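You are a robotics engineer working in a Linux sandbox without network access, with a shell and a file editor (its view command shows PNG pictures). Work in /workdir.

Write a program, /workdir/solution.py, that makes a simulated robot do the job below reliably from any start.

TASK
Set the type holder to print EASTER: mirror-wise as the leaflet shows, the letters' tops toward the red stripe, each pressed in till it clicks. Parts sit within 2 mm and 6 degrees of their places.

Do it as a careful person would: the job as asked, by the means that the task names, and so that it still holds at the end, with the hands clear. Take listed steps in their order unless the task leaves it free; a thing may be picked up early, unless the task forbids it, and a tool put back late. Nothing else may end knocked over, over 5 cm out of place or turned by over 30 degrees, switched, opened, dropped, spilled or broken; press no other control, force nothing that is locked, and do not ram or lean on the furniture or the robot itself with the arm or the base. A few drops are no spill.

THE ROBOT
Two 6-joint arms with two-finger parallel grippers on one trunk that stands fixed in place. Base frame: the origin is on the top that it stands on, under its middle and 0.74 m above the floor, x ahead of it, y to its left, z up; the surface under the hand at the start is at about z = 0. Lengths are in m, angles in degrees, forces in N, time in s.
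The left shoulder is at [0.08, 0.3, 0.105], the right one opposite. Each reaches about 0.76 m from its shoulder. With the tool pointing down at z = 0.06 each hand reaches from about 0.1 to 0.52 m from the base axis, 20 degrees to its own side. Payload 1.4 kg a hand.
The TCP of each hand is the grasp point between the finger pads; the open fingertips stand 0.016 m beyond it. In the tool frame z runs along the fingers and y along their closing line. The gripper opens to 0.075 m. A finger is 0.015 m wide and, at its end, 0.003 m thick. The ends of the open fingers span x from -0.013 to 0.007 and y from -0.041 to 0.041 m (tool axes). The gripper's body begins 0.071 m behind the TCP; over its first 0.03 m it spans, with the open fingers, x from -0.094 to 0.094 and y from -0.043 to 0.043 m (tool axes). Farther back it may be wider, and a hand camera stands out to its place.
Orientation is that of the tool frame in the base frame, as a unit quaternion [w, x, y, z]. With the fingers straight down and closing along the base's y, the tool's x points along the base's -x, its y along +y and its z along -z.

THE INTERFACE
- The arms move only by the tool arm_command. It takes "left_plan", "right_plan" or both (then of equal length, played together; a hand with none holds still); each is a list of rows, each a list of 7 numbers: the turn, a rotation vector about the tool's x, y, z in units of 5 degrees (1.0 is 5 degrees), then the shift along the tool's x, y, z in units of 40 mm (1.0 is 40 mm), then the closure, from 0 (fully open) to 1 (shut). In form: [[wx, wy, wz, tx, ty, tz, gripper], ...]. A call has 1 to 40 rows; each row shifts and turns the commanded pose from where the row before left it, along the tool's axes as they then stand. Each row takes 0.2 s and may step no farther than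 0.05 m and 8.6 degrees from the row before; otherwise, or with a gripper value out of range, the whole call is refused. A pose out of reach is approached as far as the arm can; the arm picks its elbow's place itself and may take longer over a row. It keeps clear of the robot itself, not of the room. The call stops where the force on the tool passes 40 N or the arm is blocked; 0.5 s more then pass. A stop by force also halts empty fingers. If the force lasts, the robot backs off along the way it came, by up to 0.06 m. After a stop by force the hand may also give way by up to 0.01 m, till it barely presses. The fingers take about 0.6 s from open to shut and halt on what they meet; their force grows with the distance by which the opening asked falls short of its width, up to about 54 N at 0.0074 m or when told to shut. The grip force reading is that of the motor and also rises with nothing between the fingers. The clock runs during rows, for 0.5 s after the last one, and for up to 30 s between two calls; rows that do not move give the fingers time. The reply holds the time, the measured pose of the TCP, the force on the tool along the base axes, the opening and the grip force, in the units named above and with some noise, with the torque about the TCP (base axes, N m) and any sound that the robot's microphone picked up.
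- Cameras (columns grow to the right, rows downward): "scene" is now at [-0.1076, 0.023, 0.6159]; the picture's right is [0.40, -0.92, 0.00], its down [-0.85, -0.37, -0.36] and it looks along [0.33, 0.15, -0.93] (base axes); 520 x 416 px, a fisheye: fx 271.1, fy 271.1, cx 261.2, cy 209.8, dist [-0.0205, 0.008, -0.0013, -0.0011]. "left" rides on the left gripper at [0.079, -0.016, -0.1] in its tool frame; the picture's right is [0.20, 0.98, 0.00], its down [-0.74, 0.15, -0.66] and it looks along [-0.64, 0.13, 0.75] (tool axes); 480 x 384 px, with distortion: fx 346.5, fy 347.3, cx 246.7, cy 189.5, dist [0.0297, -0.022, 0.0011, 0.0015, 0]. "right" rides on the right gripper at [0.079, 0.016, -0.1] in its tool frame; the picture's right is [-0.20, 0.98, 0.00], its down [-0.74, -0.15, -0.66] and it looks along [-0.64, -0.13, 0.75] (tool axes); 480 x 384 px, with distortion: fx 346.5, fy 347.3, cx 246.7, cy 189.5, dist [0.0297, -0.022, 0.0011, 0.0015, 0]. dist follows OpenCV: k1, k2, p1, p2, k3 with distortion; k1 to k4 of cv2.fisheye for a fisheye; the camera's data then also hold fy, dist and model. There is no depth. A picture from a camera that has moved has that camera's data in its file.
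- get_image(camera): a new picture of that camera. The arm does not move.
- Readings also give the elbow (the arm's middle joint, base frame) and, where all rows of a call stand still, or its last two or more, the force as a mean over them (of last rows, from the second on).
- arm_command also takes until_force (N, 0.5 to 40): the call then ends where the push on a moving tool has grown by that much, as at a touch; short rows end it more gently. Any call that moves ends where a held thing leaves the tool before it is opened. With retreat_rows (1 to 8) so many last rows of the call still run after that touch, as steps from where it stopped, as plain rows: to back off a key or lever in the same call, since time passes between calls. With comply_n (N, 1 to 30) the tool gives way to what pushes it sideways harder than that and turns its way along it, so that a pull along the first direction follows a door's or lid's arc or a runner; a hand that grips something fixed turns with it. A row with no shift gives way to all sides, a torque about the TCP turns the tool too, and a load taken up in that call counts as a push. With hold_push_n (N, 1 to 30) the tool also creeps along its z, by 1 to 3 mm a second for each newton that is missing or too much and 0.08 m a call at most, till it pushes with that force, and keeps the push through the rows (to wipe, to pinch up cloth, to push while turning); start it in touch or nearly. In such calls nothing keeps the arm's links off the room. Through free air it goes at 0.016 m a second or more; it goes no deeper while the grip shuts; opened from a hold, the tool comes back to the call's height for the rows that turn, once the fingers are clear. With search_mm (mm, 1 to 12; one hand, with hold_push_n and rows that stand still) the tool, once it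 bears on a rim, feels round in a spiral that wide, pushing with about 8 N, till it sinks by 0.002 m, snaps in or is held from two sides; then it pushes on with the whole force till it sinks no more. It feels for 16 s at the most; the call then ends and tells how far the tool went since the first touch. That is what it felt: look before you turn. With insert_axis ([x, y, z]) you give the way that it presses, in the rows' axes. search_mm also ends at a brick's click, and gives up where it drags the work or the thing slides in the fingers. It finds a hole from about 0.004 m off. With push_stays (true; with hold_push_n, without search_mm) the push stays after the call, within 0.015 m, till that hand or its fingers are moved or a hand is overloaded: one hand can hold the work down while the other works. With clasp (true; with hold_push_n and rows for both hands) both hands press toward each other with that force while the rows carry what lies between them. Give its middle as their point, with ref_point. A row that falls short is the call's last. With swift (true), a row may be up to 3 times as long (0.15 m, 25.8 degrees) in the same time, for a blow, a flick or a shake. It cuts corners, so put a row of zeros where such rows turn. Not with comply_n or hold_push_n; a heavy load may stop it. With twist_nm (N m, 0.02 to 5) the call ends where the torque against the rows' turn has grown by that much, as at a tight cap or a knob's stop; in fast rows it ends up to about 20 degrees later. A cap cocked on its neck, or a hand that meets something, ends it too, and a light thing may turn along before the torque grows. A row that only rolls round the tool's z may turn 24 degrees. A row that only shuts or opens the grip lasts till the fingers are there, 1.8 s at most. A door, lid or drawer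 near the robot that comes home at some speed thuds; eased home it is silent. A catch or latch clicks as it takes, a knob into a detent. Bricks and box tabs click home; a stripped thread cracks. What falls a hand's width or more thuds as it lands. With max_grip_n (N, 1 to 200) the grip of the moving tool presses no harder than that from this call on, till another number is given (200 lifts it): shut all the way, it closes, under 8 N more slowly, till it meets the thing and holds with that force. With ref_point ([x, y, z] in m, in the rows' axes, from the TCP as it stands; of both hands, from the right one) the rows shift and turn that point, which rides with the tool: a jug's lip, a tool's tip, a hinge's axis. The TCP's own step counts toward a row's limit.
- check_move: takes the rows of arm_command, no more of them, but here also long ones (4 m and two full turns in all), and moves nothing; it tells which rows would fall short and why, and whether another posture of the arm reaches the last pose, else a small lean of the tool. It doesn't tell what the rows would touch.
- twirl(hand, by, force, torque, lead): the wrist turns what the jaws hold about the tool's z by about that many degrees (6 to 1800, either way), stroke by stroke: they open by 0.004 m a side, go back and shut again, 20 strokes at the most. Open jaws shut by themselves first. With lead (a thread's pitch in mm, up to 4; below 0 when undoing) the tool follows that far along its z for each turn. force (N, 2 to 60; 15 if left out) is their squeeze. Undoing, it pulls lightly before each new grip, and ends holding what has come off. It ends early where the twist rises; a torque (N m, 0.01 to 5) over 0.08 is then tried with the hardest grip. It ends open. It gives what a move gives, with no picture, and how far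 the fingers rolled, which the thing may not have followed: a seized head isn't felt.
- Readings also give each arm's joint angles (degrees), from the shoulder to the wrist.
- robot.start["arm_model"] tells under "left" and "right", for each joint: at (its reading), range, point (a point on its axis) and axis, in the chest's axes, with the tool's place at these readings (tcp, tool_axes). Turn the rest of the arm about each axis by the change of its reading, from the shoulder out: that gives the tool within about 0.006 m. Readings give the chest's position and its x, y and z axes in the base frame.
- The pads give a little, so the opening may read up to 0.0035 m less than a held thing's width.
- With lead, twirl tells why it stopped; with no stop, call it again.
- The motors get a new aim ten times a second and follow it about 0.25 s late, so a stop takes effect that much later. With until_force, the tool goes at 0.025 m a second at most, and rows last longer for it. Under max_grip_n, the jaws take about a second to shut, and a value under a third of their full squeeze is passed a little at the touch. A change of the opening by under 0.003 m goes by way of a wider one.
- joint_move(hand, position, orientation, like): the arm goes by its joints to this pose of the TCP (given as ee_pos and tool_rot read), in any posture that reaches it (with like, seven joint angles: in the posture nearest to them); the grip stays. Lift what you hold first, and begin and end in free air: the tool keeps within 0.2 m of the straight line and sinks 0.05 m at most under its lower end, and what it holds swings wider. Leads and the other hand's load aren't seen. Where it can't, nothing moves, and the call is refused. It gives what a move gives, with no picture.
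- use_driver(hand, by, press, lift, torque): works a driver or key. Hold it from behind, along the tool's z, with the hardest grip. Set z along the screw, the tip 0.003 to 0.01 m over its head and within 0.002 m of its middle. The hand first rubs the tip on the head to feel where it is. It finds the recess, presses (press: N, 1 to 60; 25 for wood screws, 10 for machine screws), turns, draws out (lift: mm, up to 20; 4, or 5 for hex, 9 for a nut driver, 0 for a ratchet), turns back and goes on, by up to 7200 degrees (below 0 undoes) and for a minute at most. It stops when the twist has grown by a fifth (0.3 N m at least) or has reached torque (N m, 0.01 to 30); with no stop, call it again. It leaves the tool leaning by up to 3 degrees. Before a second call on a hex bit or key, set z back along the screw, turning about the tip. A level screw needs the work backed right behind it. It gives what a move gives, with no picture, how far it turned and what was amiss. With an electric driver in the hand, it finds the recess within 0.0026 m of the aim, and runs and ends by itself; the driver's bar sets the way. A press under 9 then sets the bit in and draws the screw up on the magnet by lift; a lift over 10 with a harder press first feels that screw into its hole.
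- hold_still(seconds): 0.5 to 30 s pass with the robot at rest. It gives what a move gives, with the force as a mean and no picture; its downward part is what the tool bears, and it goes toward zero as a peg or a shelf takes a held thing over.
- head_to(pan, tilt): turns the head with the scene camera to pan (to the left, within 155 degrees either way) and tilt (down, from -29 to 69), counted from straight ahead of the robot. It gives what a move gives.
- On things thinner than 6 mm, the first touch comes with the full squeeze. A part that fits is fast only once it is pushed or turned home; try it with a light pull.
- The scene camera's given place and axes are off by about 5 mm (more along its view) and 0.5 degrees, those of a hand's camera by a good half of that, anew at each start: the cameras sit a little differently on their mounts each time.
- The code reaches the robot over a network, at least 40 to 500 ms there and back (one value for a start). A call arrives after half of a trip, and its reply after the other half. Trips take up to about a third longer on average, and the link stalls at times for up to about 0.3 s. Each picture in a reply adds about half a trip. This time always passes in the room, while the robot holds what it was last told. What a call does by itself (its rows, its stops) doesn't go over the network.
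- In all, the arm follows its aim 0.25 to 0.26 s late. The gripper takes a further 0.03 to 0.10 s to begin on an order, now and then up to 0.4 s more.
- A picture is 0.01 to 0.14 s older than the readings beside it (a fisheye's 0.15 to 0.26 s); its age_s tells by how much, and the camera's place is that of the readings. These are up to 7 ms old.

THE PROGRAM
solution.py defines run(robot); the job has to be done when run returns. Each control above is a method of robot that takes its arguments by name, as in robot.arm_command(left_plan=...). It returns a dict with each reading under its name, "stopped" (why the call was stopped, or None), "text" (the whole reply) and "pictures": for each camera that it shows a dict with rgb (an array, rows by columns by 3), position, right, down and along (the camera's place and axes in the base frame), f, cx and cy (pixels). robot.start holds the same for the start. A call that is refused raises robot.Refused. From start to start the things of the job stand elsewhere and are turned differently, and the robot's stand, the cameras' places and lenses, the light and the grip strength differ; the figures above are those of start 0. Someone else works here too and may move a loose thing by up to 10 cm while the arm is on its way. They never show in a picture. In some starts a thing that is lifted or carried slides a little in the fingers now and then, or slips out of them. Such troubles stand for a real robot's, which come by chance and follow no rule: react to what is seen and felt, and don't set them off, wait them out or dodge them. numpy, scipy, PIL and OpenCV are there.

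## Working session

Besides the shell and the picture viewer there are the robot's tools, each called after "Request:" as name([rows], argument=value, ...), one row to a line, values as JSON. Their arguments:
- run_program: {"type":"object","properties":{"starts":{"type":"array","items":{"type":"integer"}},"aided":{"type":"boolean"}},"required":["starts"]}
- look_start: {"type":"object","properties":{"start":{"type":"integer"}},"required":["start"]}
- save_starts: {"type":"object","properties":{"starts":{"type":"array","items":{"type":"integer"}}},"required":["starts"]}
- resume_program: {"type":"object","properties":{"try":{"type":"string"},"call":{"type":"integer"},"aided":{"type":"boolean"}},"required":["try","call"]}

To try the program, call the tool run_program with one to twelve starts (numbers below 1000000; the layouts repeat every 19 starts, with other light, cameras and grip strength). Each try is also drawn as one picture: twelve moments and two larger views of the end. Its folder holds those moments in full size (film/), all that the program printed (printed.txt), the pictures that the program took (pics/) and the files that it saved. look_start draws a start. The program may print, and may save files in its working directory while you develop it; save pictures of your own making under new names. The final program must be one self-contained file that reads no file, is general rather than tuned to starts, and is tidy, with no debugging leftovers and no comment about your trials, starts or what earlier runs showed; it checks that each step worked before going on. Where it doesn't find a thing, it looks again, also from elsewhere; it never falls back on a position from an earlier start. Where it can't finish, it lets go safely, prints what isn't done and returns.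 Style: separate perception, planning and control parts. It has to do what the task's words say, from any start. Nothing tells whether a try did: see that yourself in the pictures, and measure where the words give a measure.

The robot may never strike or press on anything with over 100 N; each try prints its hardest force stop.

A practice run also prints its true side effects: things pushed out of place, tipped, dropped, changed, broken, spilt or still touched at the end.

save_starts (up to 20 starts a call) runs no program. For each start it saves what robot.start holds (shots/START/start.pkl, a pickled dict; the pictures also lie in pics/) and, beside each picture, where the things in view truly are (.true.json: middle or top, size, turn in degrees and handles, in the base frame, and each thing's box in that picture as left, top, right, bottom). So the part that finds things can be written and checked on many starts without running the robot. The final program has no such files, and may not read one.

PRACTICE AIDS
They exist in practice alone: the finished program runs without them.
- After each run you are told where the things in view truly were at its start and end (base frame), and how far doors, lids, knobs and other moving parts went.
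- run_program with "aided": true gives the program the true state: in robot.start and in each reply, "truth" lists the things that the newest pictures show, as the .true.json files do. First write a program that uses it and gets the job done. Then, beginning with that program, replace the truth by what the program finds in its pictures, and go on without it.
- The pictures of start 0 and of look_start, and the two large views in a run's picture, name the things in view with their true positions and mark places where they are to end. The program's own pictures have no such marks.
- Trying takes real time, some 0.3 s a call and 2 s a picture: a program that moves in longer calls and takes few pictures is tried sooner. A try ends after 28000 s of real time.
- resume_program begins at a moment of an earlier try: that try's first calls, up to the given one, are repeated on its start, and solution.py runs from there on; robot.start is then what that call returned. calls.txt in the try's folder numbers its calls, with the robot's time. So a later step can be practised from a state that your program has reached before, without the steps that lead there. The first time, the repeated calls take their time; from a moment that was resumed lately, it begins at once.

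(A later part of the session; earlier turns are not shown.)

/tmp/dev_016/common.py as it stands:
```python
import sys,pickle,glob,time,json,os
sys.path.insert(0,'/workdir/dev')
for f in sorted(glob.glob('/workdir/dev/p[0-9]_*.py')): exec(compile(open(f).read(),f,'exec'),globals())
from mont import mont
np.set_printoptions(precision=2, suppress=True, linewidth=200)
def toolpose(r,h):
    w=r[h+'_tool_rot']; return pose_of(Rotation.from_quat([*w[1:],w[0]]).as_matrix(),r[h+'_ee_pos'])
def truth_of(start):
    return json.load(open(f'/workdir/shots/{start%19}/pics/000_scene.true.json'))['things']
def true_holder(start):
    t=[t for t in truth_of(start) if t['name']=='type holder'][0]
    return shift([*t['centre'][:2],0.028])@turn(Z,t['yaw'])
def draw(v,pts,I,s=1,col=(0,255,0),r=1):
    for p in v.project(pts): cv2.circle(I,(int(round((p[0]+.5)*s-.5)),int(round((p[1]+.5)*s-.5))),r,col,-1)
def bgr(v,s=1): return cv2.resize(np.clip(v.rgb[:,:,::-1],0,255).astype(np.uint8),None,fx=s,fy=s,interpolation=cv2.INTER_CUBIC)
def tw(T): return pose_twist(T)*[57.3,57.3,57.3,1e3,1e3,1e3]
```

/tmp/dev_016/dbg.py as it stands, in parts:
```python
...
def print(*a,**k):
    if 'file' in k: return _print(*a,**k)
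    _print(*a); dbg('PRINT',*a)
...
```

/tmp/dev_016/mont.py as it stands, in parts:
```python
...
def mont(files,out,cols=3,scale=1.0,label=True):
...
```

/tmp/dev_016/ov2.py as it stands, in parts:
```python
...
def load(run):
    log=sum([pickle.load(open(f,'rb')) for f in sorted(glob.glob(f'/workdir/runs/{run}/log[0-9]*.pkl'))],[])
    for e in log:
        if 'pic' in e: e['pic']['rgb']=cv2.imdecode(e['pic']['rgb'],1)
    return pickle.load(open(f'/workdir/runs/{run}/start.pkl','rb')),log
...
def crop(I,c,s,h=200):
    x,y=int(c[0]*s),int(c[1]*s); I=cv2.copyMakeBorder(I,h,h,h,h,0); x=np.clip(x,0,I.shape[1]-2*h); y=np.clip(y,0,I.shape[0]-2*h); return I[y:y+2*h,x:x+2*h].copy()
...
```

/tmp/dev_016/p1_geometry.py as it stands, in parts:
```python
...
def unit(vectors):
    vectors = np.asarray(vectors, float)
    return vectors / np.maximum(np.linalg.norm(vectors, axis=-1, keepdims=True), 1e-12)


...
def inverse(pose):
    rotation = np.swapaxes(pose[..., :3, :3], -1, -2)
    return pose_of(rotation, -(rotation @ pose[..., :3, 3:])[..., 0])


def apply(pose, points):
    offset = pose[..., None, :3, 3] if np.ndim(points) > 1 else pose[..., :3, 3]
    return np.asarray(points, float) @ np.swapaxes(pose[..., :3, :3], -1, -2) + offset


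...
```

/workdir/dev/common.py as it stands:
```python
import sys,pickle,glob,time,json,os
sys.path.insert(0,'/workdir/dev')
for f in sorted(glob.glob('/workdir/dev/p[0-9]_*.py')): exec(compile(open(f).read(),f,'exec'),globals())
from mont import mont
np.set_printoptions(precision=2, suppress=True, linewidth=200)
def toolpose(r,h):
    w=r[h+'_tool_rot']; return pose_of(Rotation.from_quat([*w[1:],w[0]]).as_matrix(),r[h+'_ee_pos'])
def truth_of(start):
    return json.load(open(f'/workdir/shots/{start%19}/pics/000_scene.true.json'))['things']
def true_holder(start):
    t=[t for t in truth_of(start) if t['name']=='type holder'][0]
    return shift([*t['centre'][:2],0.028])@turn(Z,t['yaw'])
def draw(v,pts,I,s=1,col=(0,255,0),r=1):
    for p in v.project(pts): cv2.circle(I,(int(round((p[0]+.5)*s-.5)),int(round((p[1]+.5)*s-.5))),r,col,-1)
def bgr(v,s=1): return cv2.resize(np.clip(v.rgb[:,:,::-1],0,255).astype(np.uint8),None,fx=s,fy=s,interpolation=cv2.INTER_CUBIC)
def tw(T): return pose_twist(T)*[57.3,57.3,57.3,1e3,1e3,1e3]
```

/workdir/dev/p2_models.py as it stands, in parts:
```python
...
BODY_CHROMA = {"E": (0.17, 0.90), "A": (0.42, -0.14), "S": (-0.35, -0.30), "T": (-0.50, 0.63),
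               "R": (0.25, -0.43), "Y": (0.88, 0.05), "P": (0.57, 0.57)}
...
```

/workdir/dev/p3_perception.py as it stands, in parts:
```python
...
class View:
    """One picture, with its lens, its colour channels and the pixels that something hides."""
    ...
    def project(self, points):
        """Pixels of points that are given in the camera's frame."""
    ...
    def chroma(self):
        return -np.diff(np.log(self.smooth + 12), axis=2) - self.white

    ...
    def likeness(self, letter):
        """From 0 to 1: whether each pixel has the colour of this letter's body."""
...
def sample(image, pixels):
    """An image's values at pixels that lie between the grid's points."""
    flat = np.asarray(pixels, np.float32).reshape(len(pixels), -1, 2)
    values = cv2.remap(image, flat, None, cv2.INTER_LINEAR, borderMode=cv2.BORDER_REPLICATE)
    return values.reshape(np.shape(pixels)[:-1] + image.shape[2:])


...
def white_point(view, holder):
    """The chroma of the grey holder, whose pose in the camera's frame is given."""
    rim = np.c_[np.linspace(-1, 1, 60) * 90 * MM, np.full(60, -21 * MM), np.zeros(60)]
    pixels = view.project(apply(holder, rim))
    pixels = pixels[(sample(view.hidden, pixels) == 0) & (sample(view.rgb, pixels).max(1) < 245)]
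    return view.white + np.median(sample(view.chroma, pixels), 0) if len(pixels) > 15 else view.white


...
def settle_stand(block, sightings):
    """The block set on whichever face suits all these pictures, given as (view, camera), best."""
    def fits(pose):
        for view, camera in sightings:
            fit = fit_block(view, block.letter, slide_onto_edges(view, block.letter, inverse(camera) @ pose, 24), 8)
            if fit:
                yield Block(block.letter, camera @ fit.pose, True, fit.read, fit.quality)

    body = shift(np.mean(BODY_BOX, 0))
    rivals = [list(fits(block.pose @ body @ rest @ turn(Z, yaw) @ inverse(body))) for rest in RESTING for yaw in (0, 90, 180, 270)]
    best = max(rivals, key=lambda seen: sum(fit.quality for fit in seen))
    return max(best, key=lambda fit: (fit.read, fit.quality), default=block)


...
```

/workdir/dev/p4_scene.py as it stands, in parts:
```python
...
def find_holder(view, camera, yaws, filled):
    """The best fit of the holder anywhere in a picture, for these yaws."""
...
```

View /workdir/view/m.png

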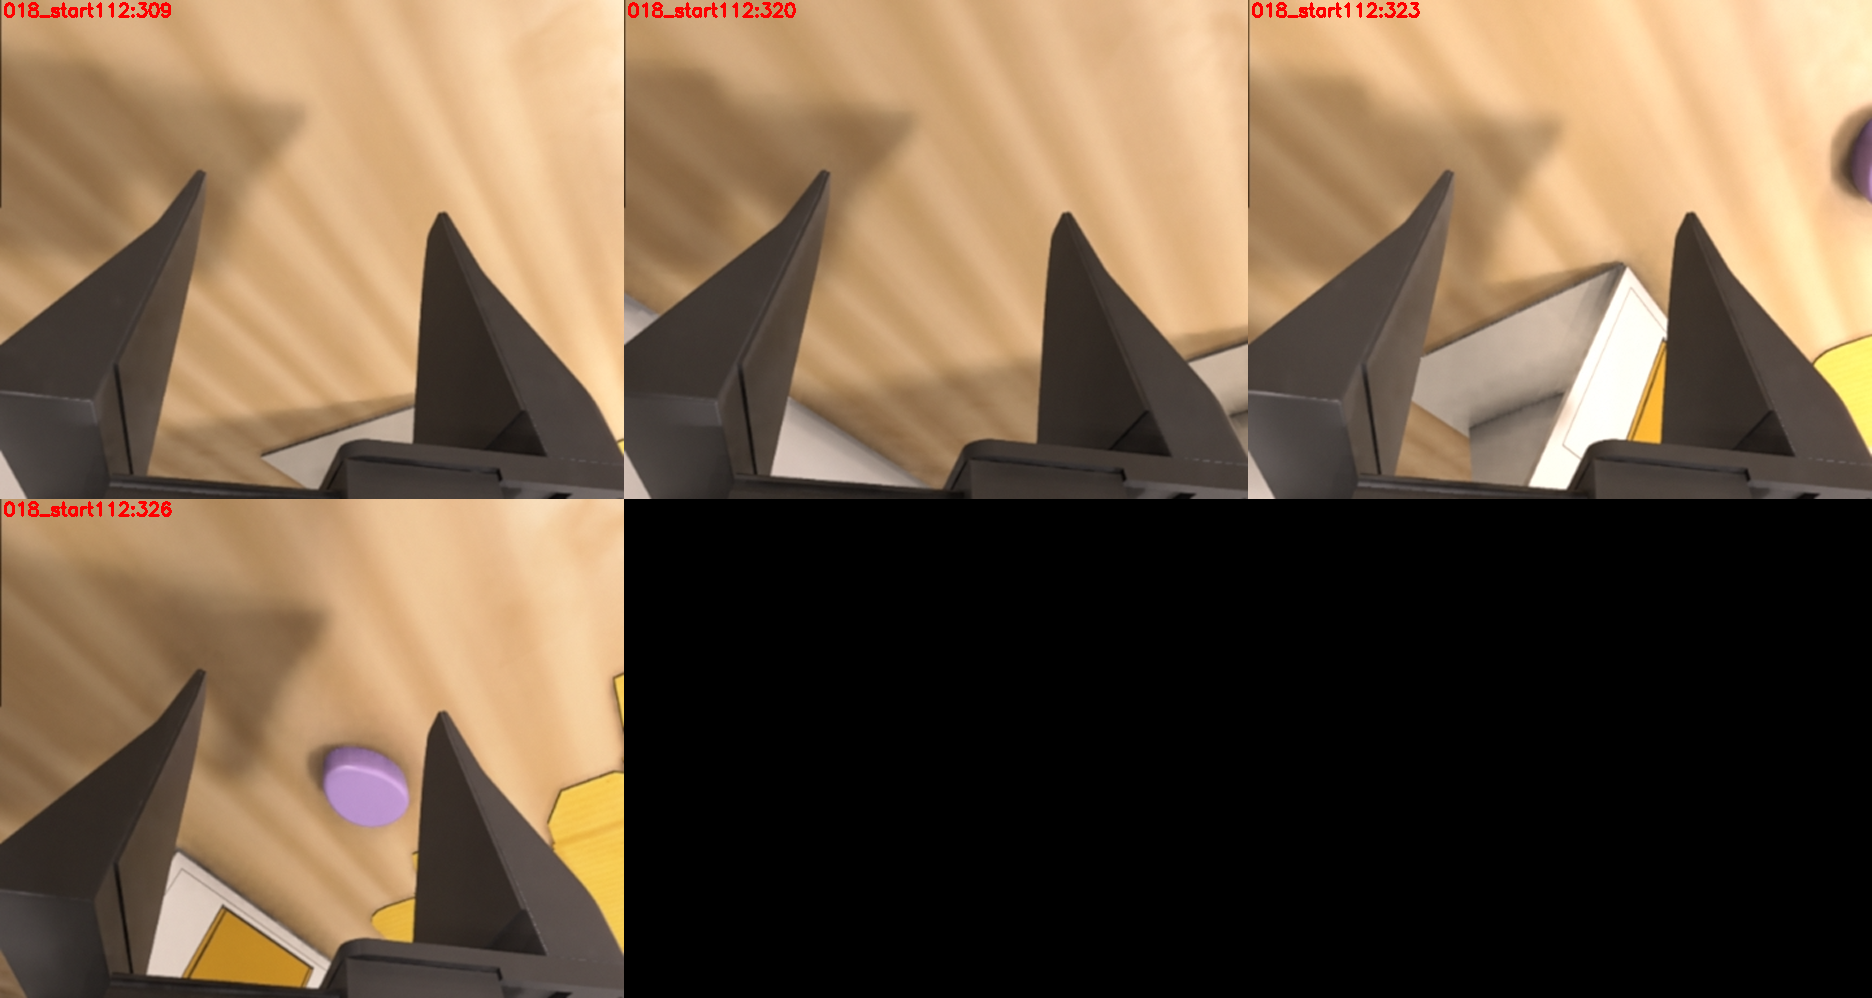

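```bash
cd /workdir/dev; python3 - <<'E'
from ov2 import *
names={}
for s in range(19):
    H=true_holder(s); row=[]
    for f in ('scene','left','right'):
        for t in json.load(open(f'/workdir/shots/{s}/pics/000_{f}.true.json'))['things']:
            if 'block' not in t['name']: names.setdefault(t['name'],{})[s]=(np.round((np.array(t['centre'])-H[:3,3]*[1,1,0])*1e3).astype(int).tolist(),t['yaw'],t.get('size'))
    print(s,(H[:2,3]*1e3).round(),end='; ')
print()
for n,d in names.items(): print(n,len(d),list(d.values())[:2])
ims=[]
for s in (17,9,0,13):
    st=pickle.load(open(f'/workdir/shots/{s}/start.pkl','rb')); v=View(st['pictures']['scene']); H=true_holder(s)
    xs,ys=np.arange(0.75,-0.1,-0.002),np.arange(0.95,-0.8,-0.002)
    P=np.stack([*np.meshgrid(xs,ys,indexing='ij'),np.zeros((len(xs),len(ys)))],-1)
    I=np.clip(sample(v.rgb,v.project(apply(inverse(v.read_pose),P)))[:,:,::-1]*1.3,0,255).astype(np.uint8).copy()
    for x in np.arange(0,0.71,0.1): cv2.putText(I,'%.1f'%x,(0,int((0.75-x)/0.002)),0,0.4,(0,0,255),1); I[int((0.75-x)/0.002),::4]=(0,0,255)
    for y in np.arange(-0.7,0.91,0.1): cv2.putText(I,'%.1f'%y,(int((0.95-y)/0.002),420),0,0.4,(0,0,255),1); I[::4,int((0.95-y)/0.002)]=(0,0,255)
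    cv2.putText(I,str(s),(30,20),0,0.7,(255,0,0),2); ims.append(I)
mont(ims,'/workdir/view/m.png',2)
E
```

```text
0 [265. -20.]; 1 [315. -70.]; 2 [ 315. -120.]; 3 [ 315. -120.]; 4 [315. -70.]; 5 [ 315. -120.]; 6 [265. -20.]; 7 [265. -70.]; 8 [ 265. -120.]; 9 [ 315. -220.]; 10 [ 315. -170.]; 11 [ 215. -170.]; 12 [315.  30.]; 13 [ 265. -170.]; 14 [ 315. -170.]; 15 [ 265. -170.]; 16 [ 265. -220.]; 17 [ 215. -120.]; 18 [ 315. -170.]; 
letter stamp leaflet 19 [([292, 98, 133], -93.0, [0.42, 0.193, 0.265]), ([288, -44, 133], -87.0, [0.42, 0.193, 0.265])]
glue bottle 12 [([365, -480, 88], -110.0, [0.066, 0.042, 0.175]), ([365, -480, 88], -110.0, [0.066, 0.042, 0.175])]
project board 19 [([25, 0, 3], -90.0, [0.56, 0.24, 0.006]), ([25, 0, 3], -90.0, [0.56, 0.24, 0.006])]
type holder 19 [([0, 0, 17], -90.0, [0.19, 0.056, 0.022]), ([0, 0, 17], -90.0, [0.19, 0.056, 0.022])]
masking tape 7 [([255, -560, 13], 110.0, [0.112, 0.112, 0.025]), ([255, -560, 13], 110.0, [0.112, 0.112, 0.025])]
egg-shaped soap 14 [([-45, 660, 9], -170.0, [0.04, 0.054, 0.018]), ([-45, 660, 9], -170.0, [0.04, 0.054, 0.018])]
```

View /workdir/view/m.png

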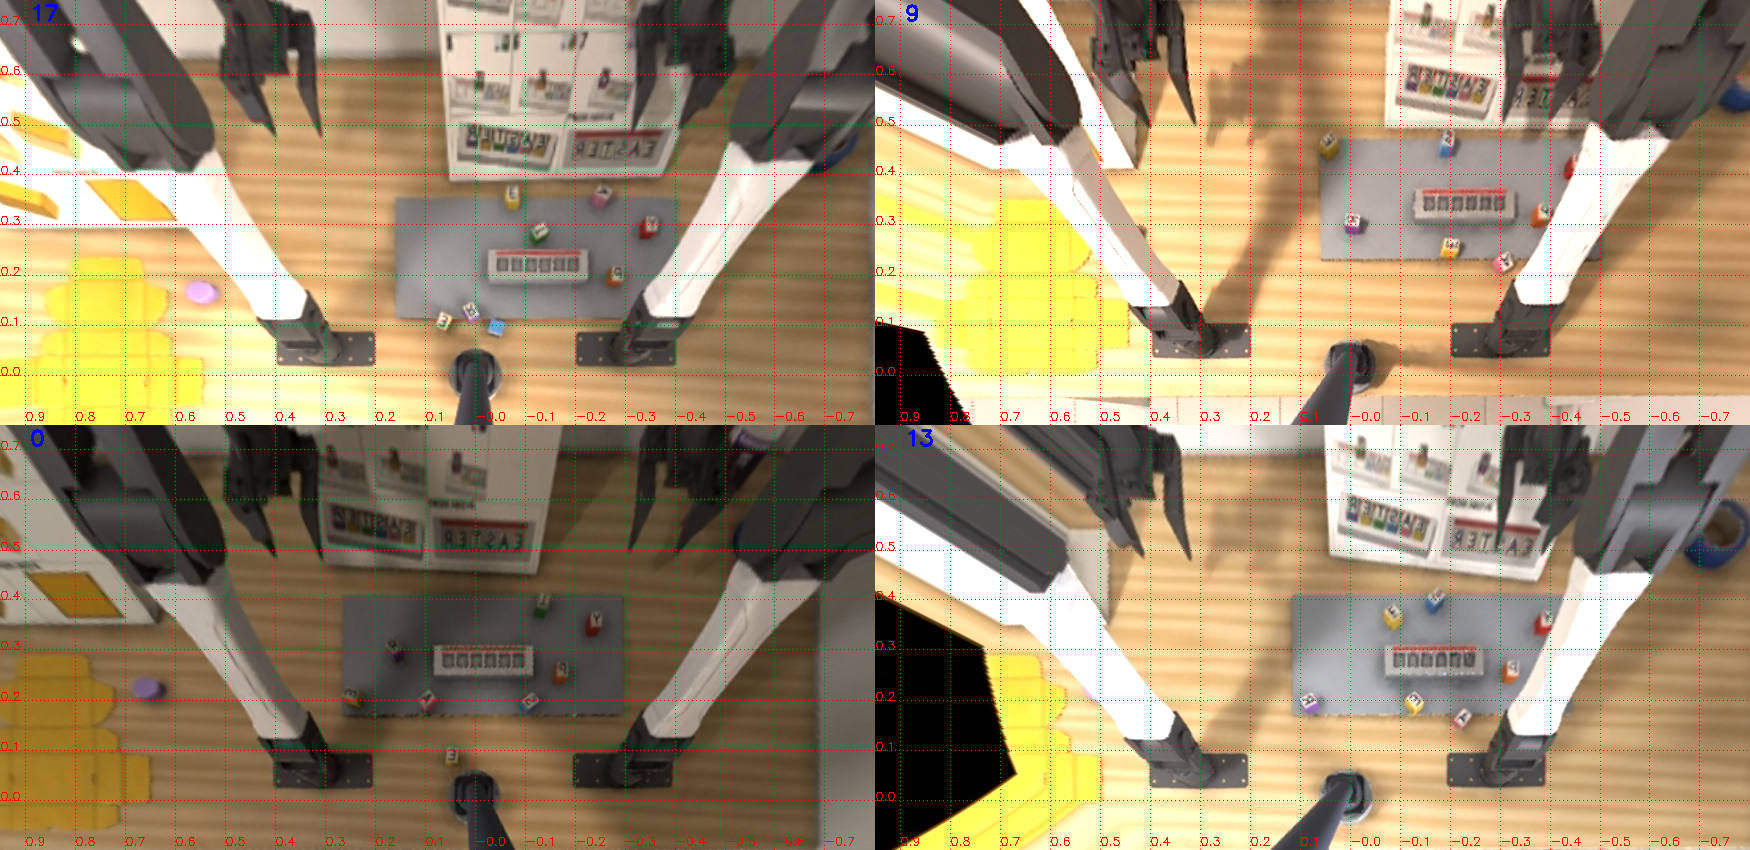

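```bash
cd /workdir/dev; grep -n "survey" ../runs/018_start112/dbg.txt | cut -c1-170; grep -n " seen .*E" ../runs/018_start112/dbg.txt | cut -c1-200; cat > t23.py <<'E'
from ov2 import *
ims=[]
for a in sys.argv[1:]:
    run,n,x,y,l=a.split(':'); st,log=load(run); sc=[e for e in log if e['side']=='scene']; e=min(sc,key=lambda e:abs(e['n']-int(n)))
    v=View(e['pic']); fit=find_holder(v,v.read_pose,np.arange(-100,-79,5),e['filled']); v=View(e['pic'],white_point(v,fit.pose))
    c=v.project(apply(inverse(v.read_pose),[float(x)/1e3,float(y)/1e3,0.018]))
    I=crop(bgr(v,8),c,8,200); ims.append(I)
    L=cv2.resize((v.likeness(l)*255).astype(np.uint8),None,fx=8,fy=8,interpolation=cv2.INTER_NEAREST); ims.append(crop(cv2.cvtColor(L,8),c,8,200))
    print(a,e['n'],v.white); i,j=int(c[1]),int(c[0]); print((v.chroma[i-8:i+9,j-8:j+9]@unit(BODY_CHROMA[l])).round(1))
mont(ims,'/workdir/view/m.png',4)
E
python3 t23.py 018_start112:244:109:61:E
```

```text
6:  survey [ -90.2  218.9 -114.8] True True S(112,-36) A(359,-238) Y(293,-332) E(352,-66) P(200,-265) R(595,-615) T(282,-112) S(487,-625) R(124,8)
82:  survey [ -90.4  219.2 -115. ] True True S(109,-36) A(359,-238) Y(293,-332) P(200,-265) S(470,-625) T(282,-112) R(595,-615) R(124,8)
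131:  survey [ -90.5  219.3 -115. ] True True S(109,-36) S(472,-625) Y(293,-332) P(198,-265) T(282,-112) R(595,-612) R(124,8)
179:  survey [ -90.5  219.3 -115. ] True True S(271,553) S(472,-625) Y(293,-332) P(198,-265) T(282,-112) R(595,-615) R(187,26) E(145,624)
267:  survey [ -90.5  218.9 -114.8] True True S(472,-625) Y(293,-332) P(198,-265) T(282,-112) R(187,26) R(593,-612) E(145,624)
342:  survey [ -90.5  218.9 -115.1] True True Y(293,-332) S(472,-625) P(198,-265) R(187,26) R(595,-615) E(145,624)
345:  survey [ -90.4  219.  -114.7] True True Y(293,-332) S(472,-625) P(200,-265) R(595,-615) R(187,26) E(145,624)
27:   #23 seen E+2.33[  0.1  -1.3  96.2 352.6 -65.3  20.8]
018_start112:244:109:61:E 244 [0.03 0.03]
[[-0.1 -0.   0.   0.1  0.1  0.1  0.1  0.1  0.   0.  -0.  -0.  -0.  -0.1 -0.1 -0.1 -0.1]
 [-0.  -0.   0.   0.   0.1  0.1  0.1  0.1  0.1  0.1  0.   0.  -0.  -0.  -0.  -0.  -0. ]
 [-0.  -0.   0.   0.   0.   0.1  0.1  0.1  0.1  0.1  0.1  0.1  0.1  0.  -0.  -0.  -0. ]
 [ 0.   0.   0.   0.   0.   0.   0.   0.   0.   0.1  0.1  0.1  0.2  0.1  0.1  0.   0. ]
 [ 0.1  0.   0.   0.   0.   0.   0.  -0.   0.   0.1  0.1  0.2  0.2  0.2  0.2  0.1  0.1]
 [ 0.1  0.   0.   0.   0.   0.  -0.  -0.   0.   0.1  0.1  0.2  0.3  0.4  0.3  0.2  0.2]
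 [ 0.1  0.   0.   0.   0.   0.  -0.  -0.   0.   0.1  0.2  0.3  0.5  0.5  0.4  0.3  0.3]
 [ 0.1  0.   0.   0.   0.  -0.  -0.  -0.   0.   0.1  0.2  0.4  0.6  0.5  0.3  0.3  0.3]
 [ 0.1  0.   0.   0.  -0.  -0.  -0.   0.   0.1  0.2  0.3  0.5  0.5  0.4  0.3  0.3  0.3]
 [ 0.1  0.1  0.   0.  -0.  -0.  -0.   0.   0.1  0.2  0.4  0.4  0.4  0.3  0.3  0.3  0.3]
 [ 0.2  0.1  0.1  0.1  0.   0.   0.   0.1  0.2  0.3  0.4  0.4  0.3  0.3  0.3  0.3  0.3]
 [ 0.2  0.2  0.1  0.1  0.1  0.1  0.1  0.1  0.2  0.3  0.4  0.3  0.3  0.3  0.3  0.3  0.3]
 [ 0.3  0.3  0.2  0.2  0.1  0.1  0.1  0.2  0.3  0.4  0.3  0.3  0.3  0.3  0.3  0.3  0.3]
 [ 0.3  0.3  0.3  0.3  0.2  0.2  0.2  0.3  0.4  0.4  0.3  0.3  0.3  0.3  0.3  0.3  0.3]
 [ 0.3  0.3  0.3  0.3  0.3  0.3  0.3  0.4  0.4  0.3  0.3  0.3  0.3  0.3  0.3  0.3  0.3]
 [ 0.3  0.3  0.3  0.3  0.3  0.3  0.4  0.4  0.3  0.3  0.3  0.3  0.3  0.3  0.3  0.3  0.3]
 [ 0.3  0.3  0.3  0.3  0.3  0.3  0.3  0.3  0.3  0.3  0.3  0.3  0.3  0.3  0.3  0.3  0.3]]
```

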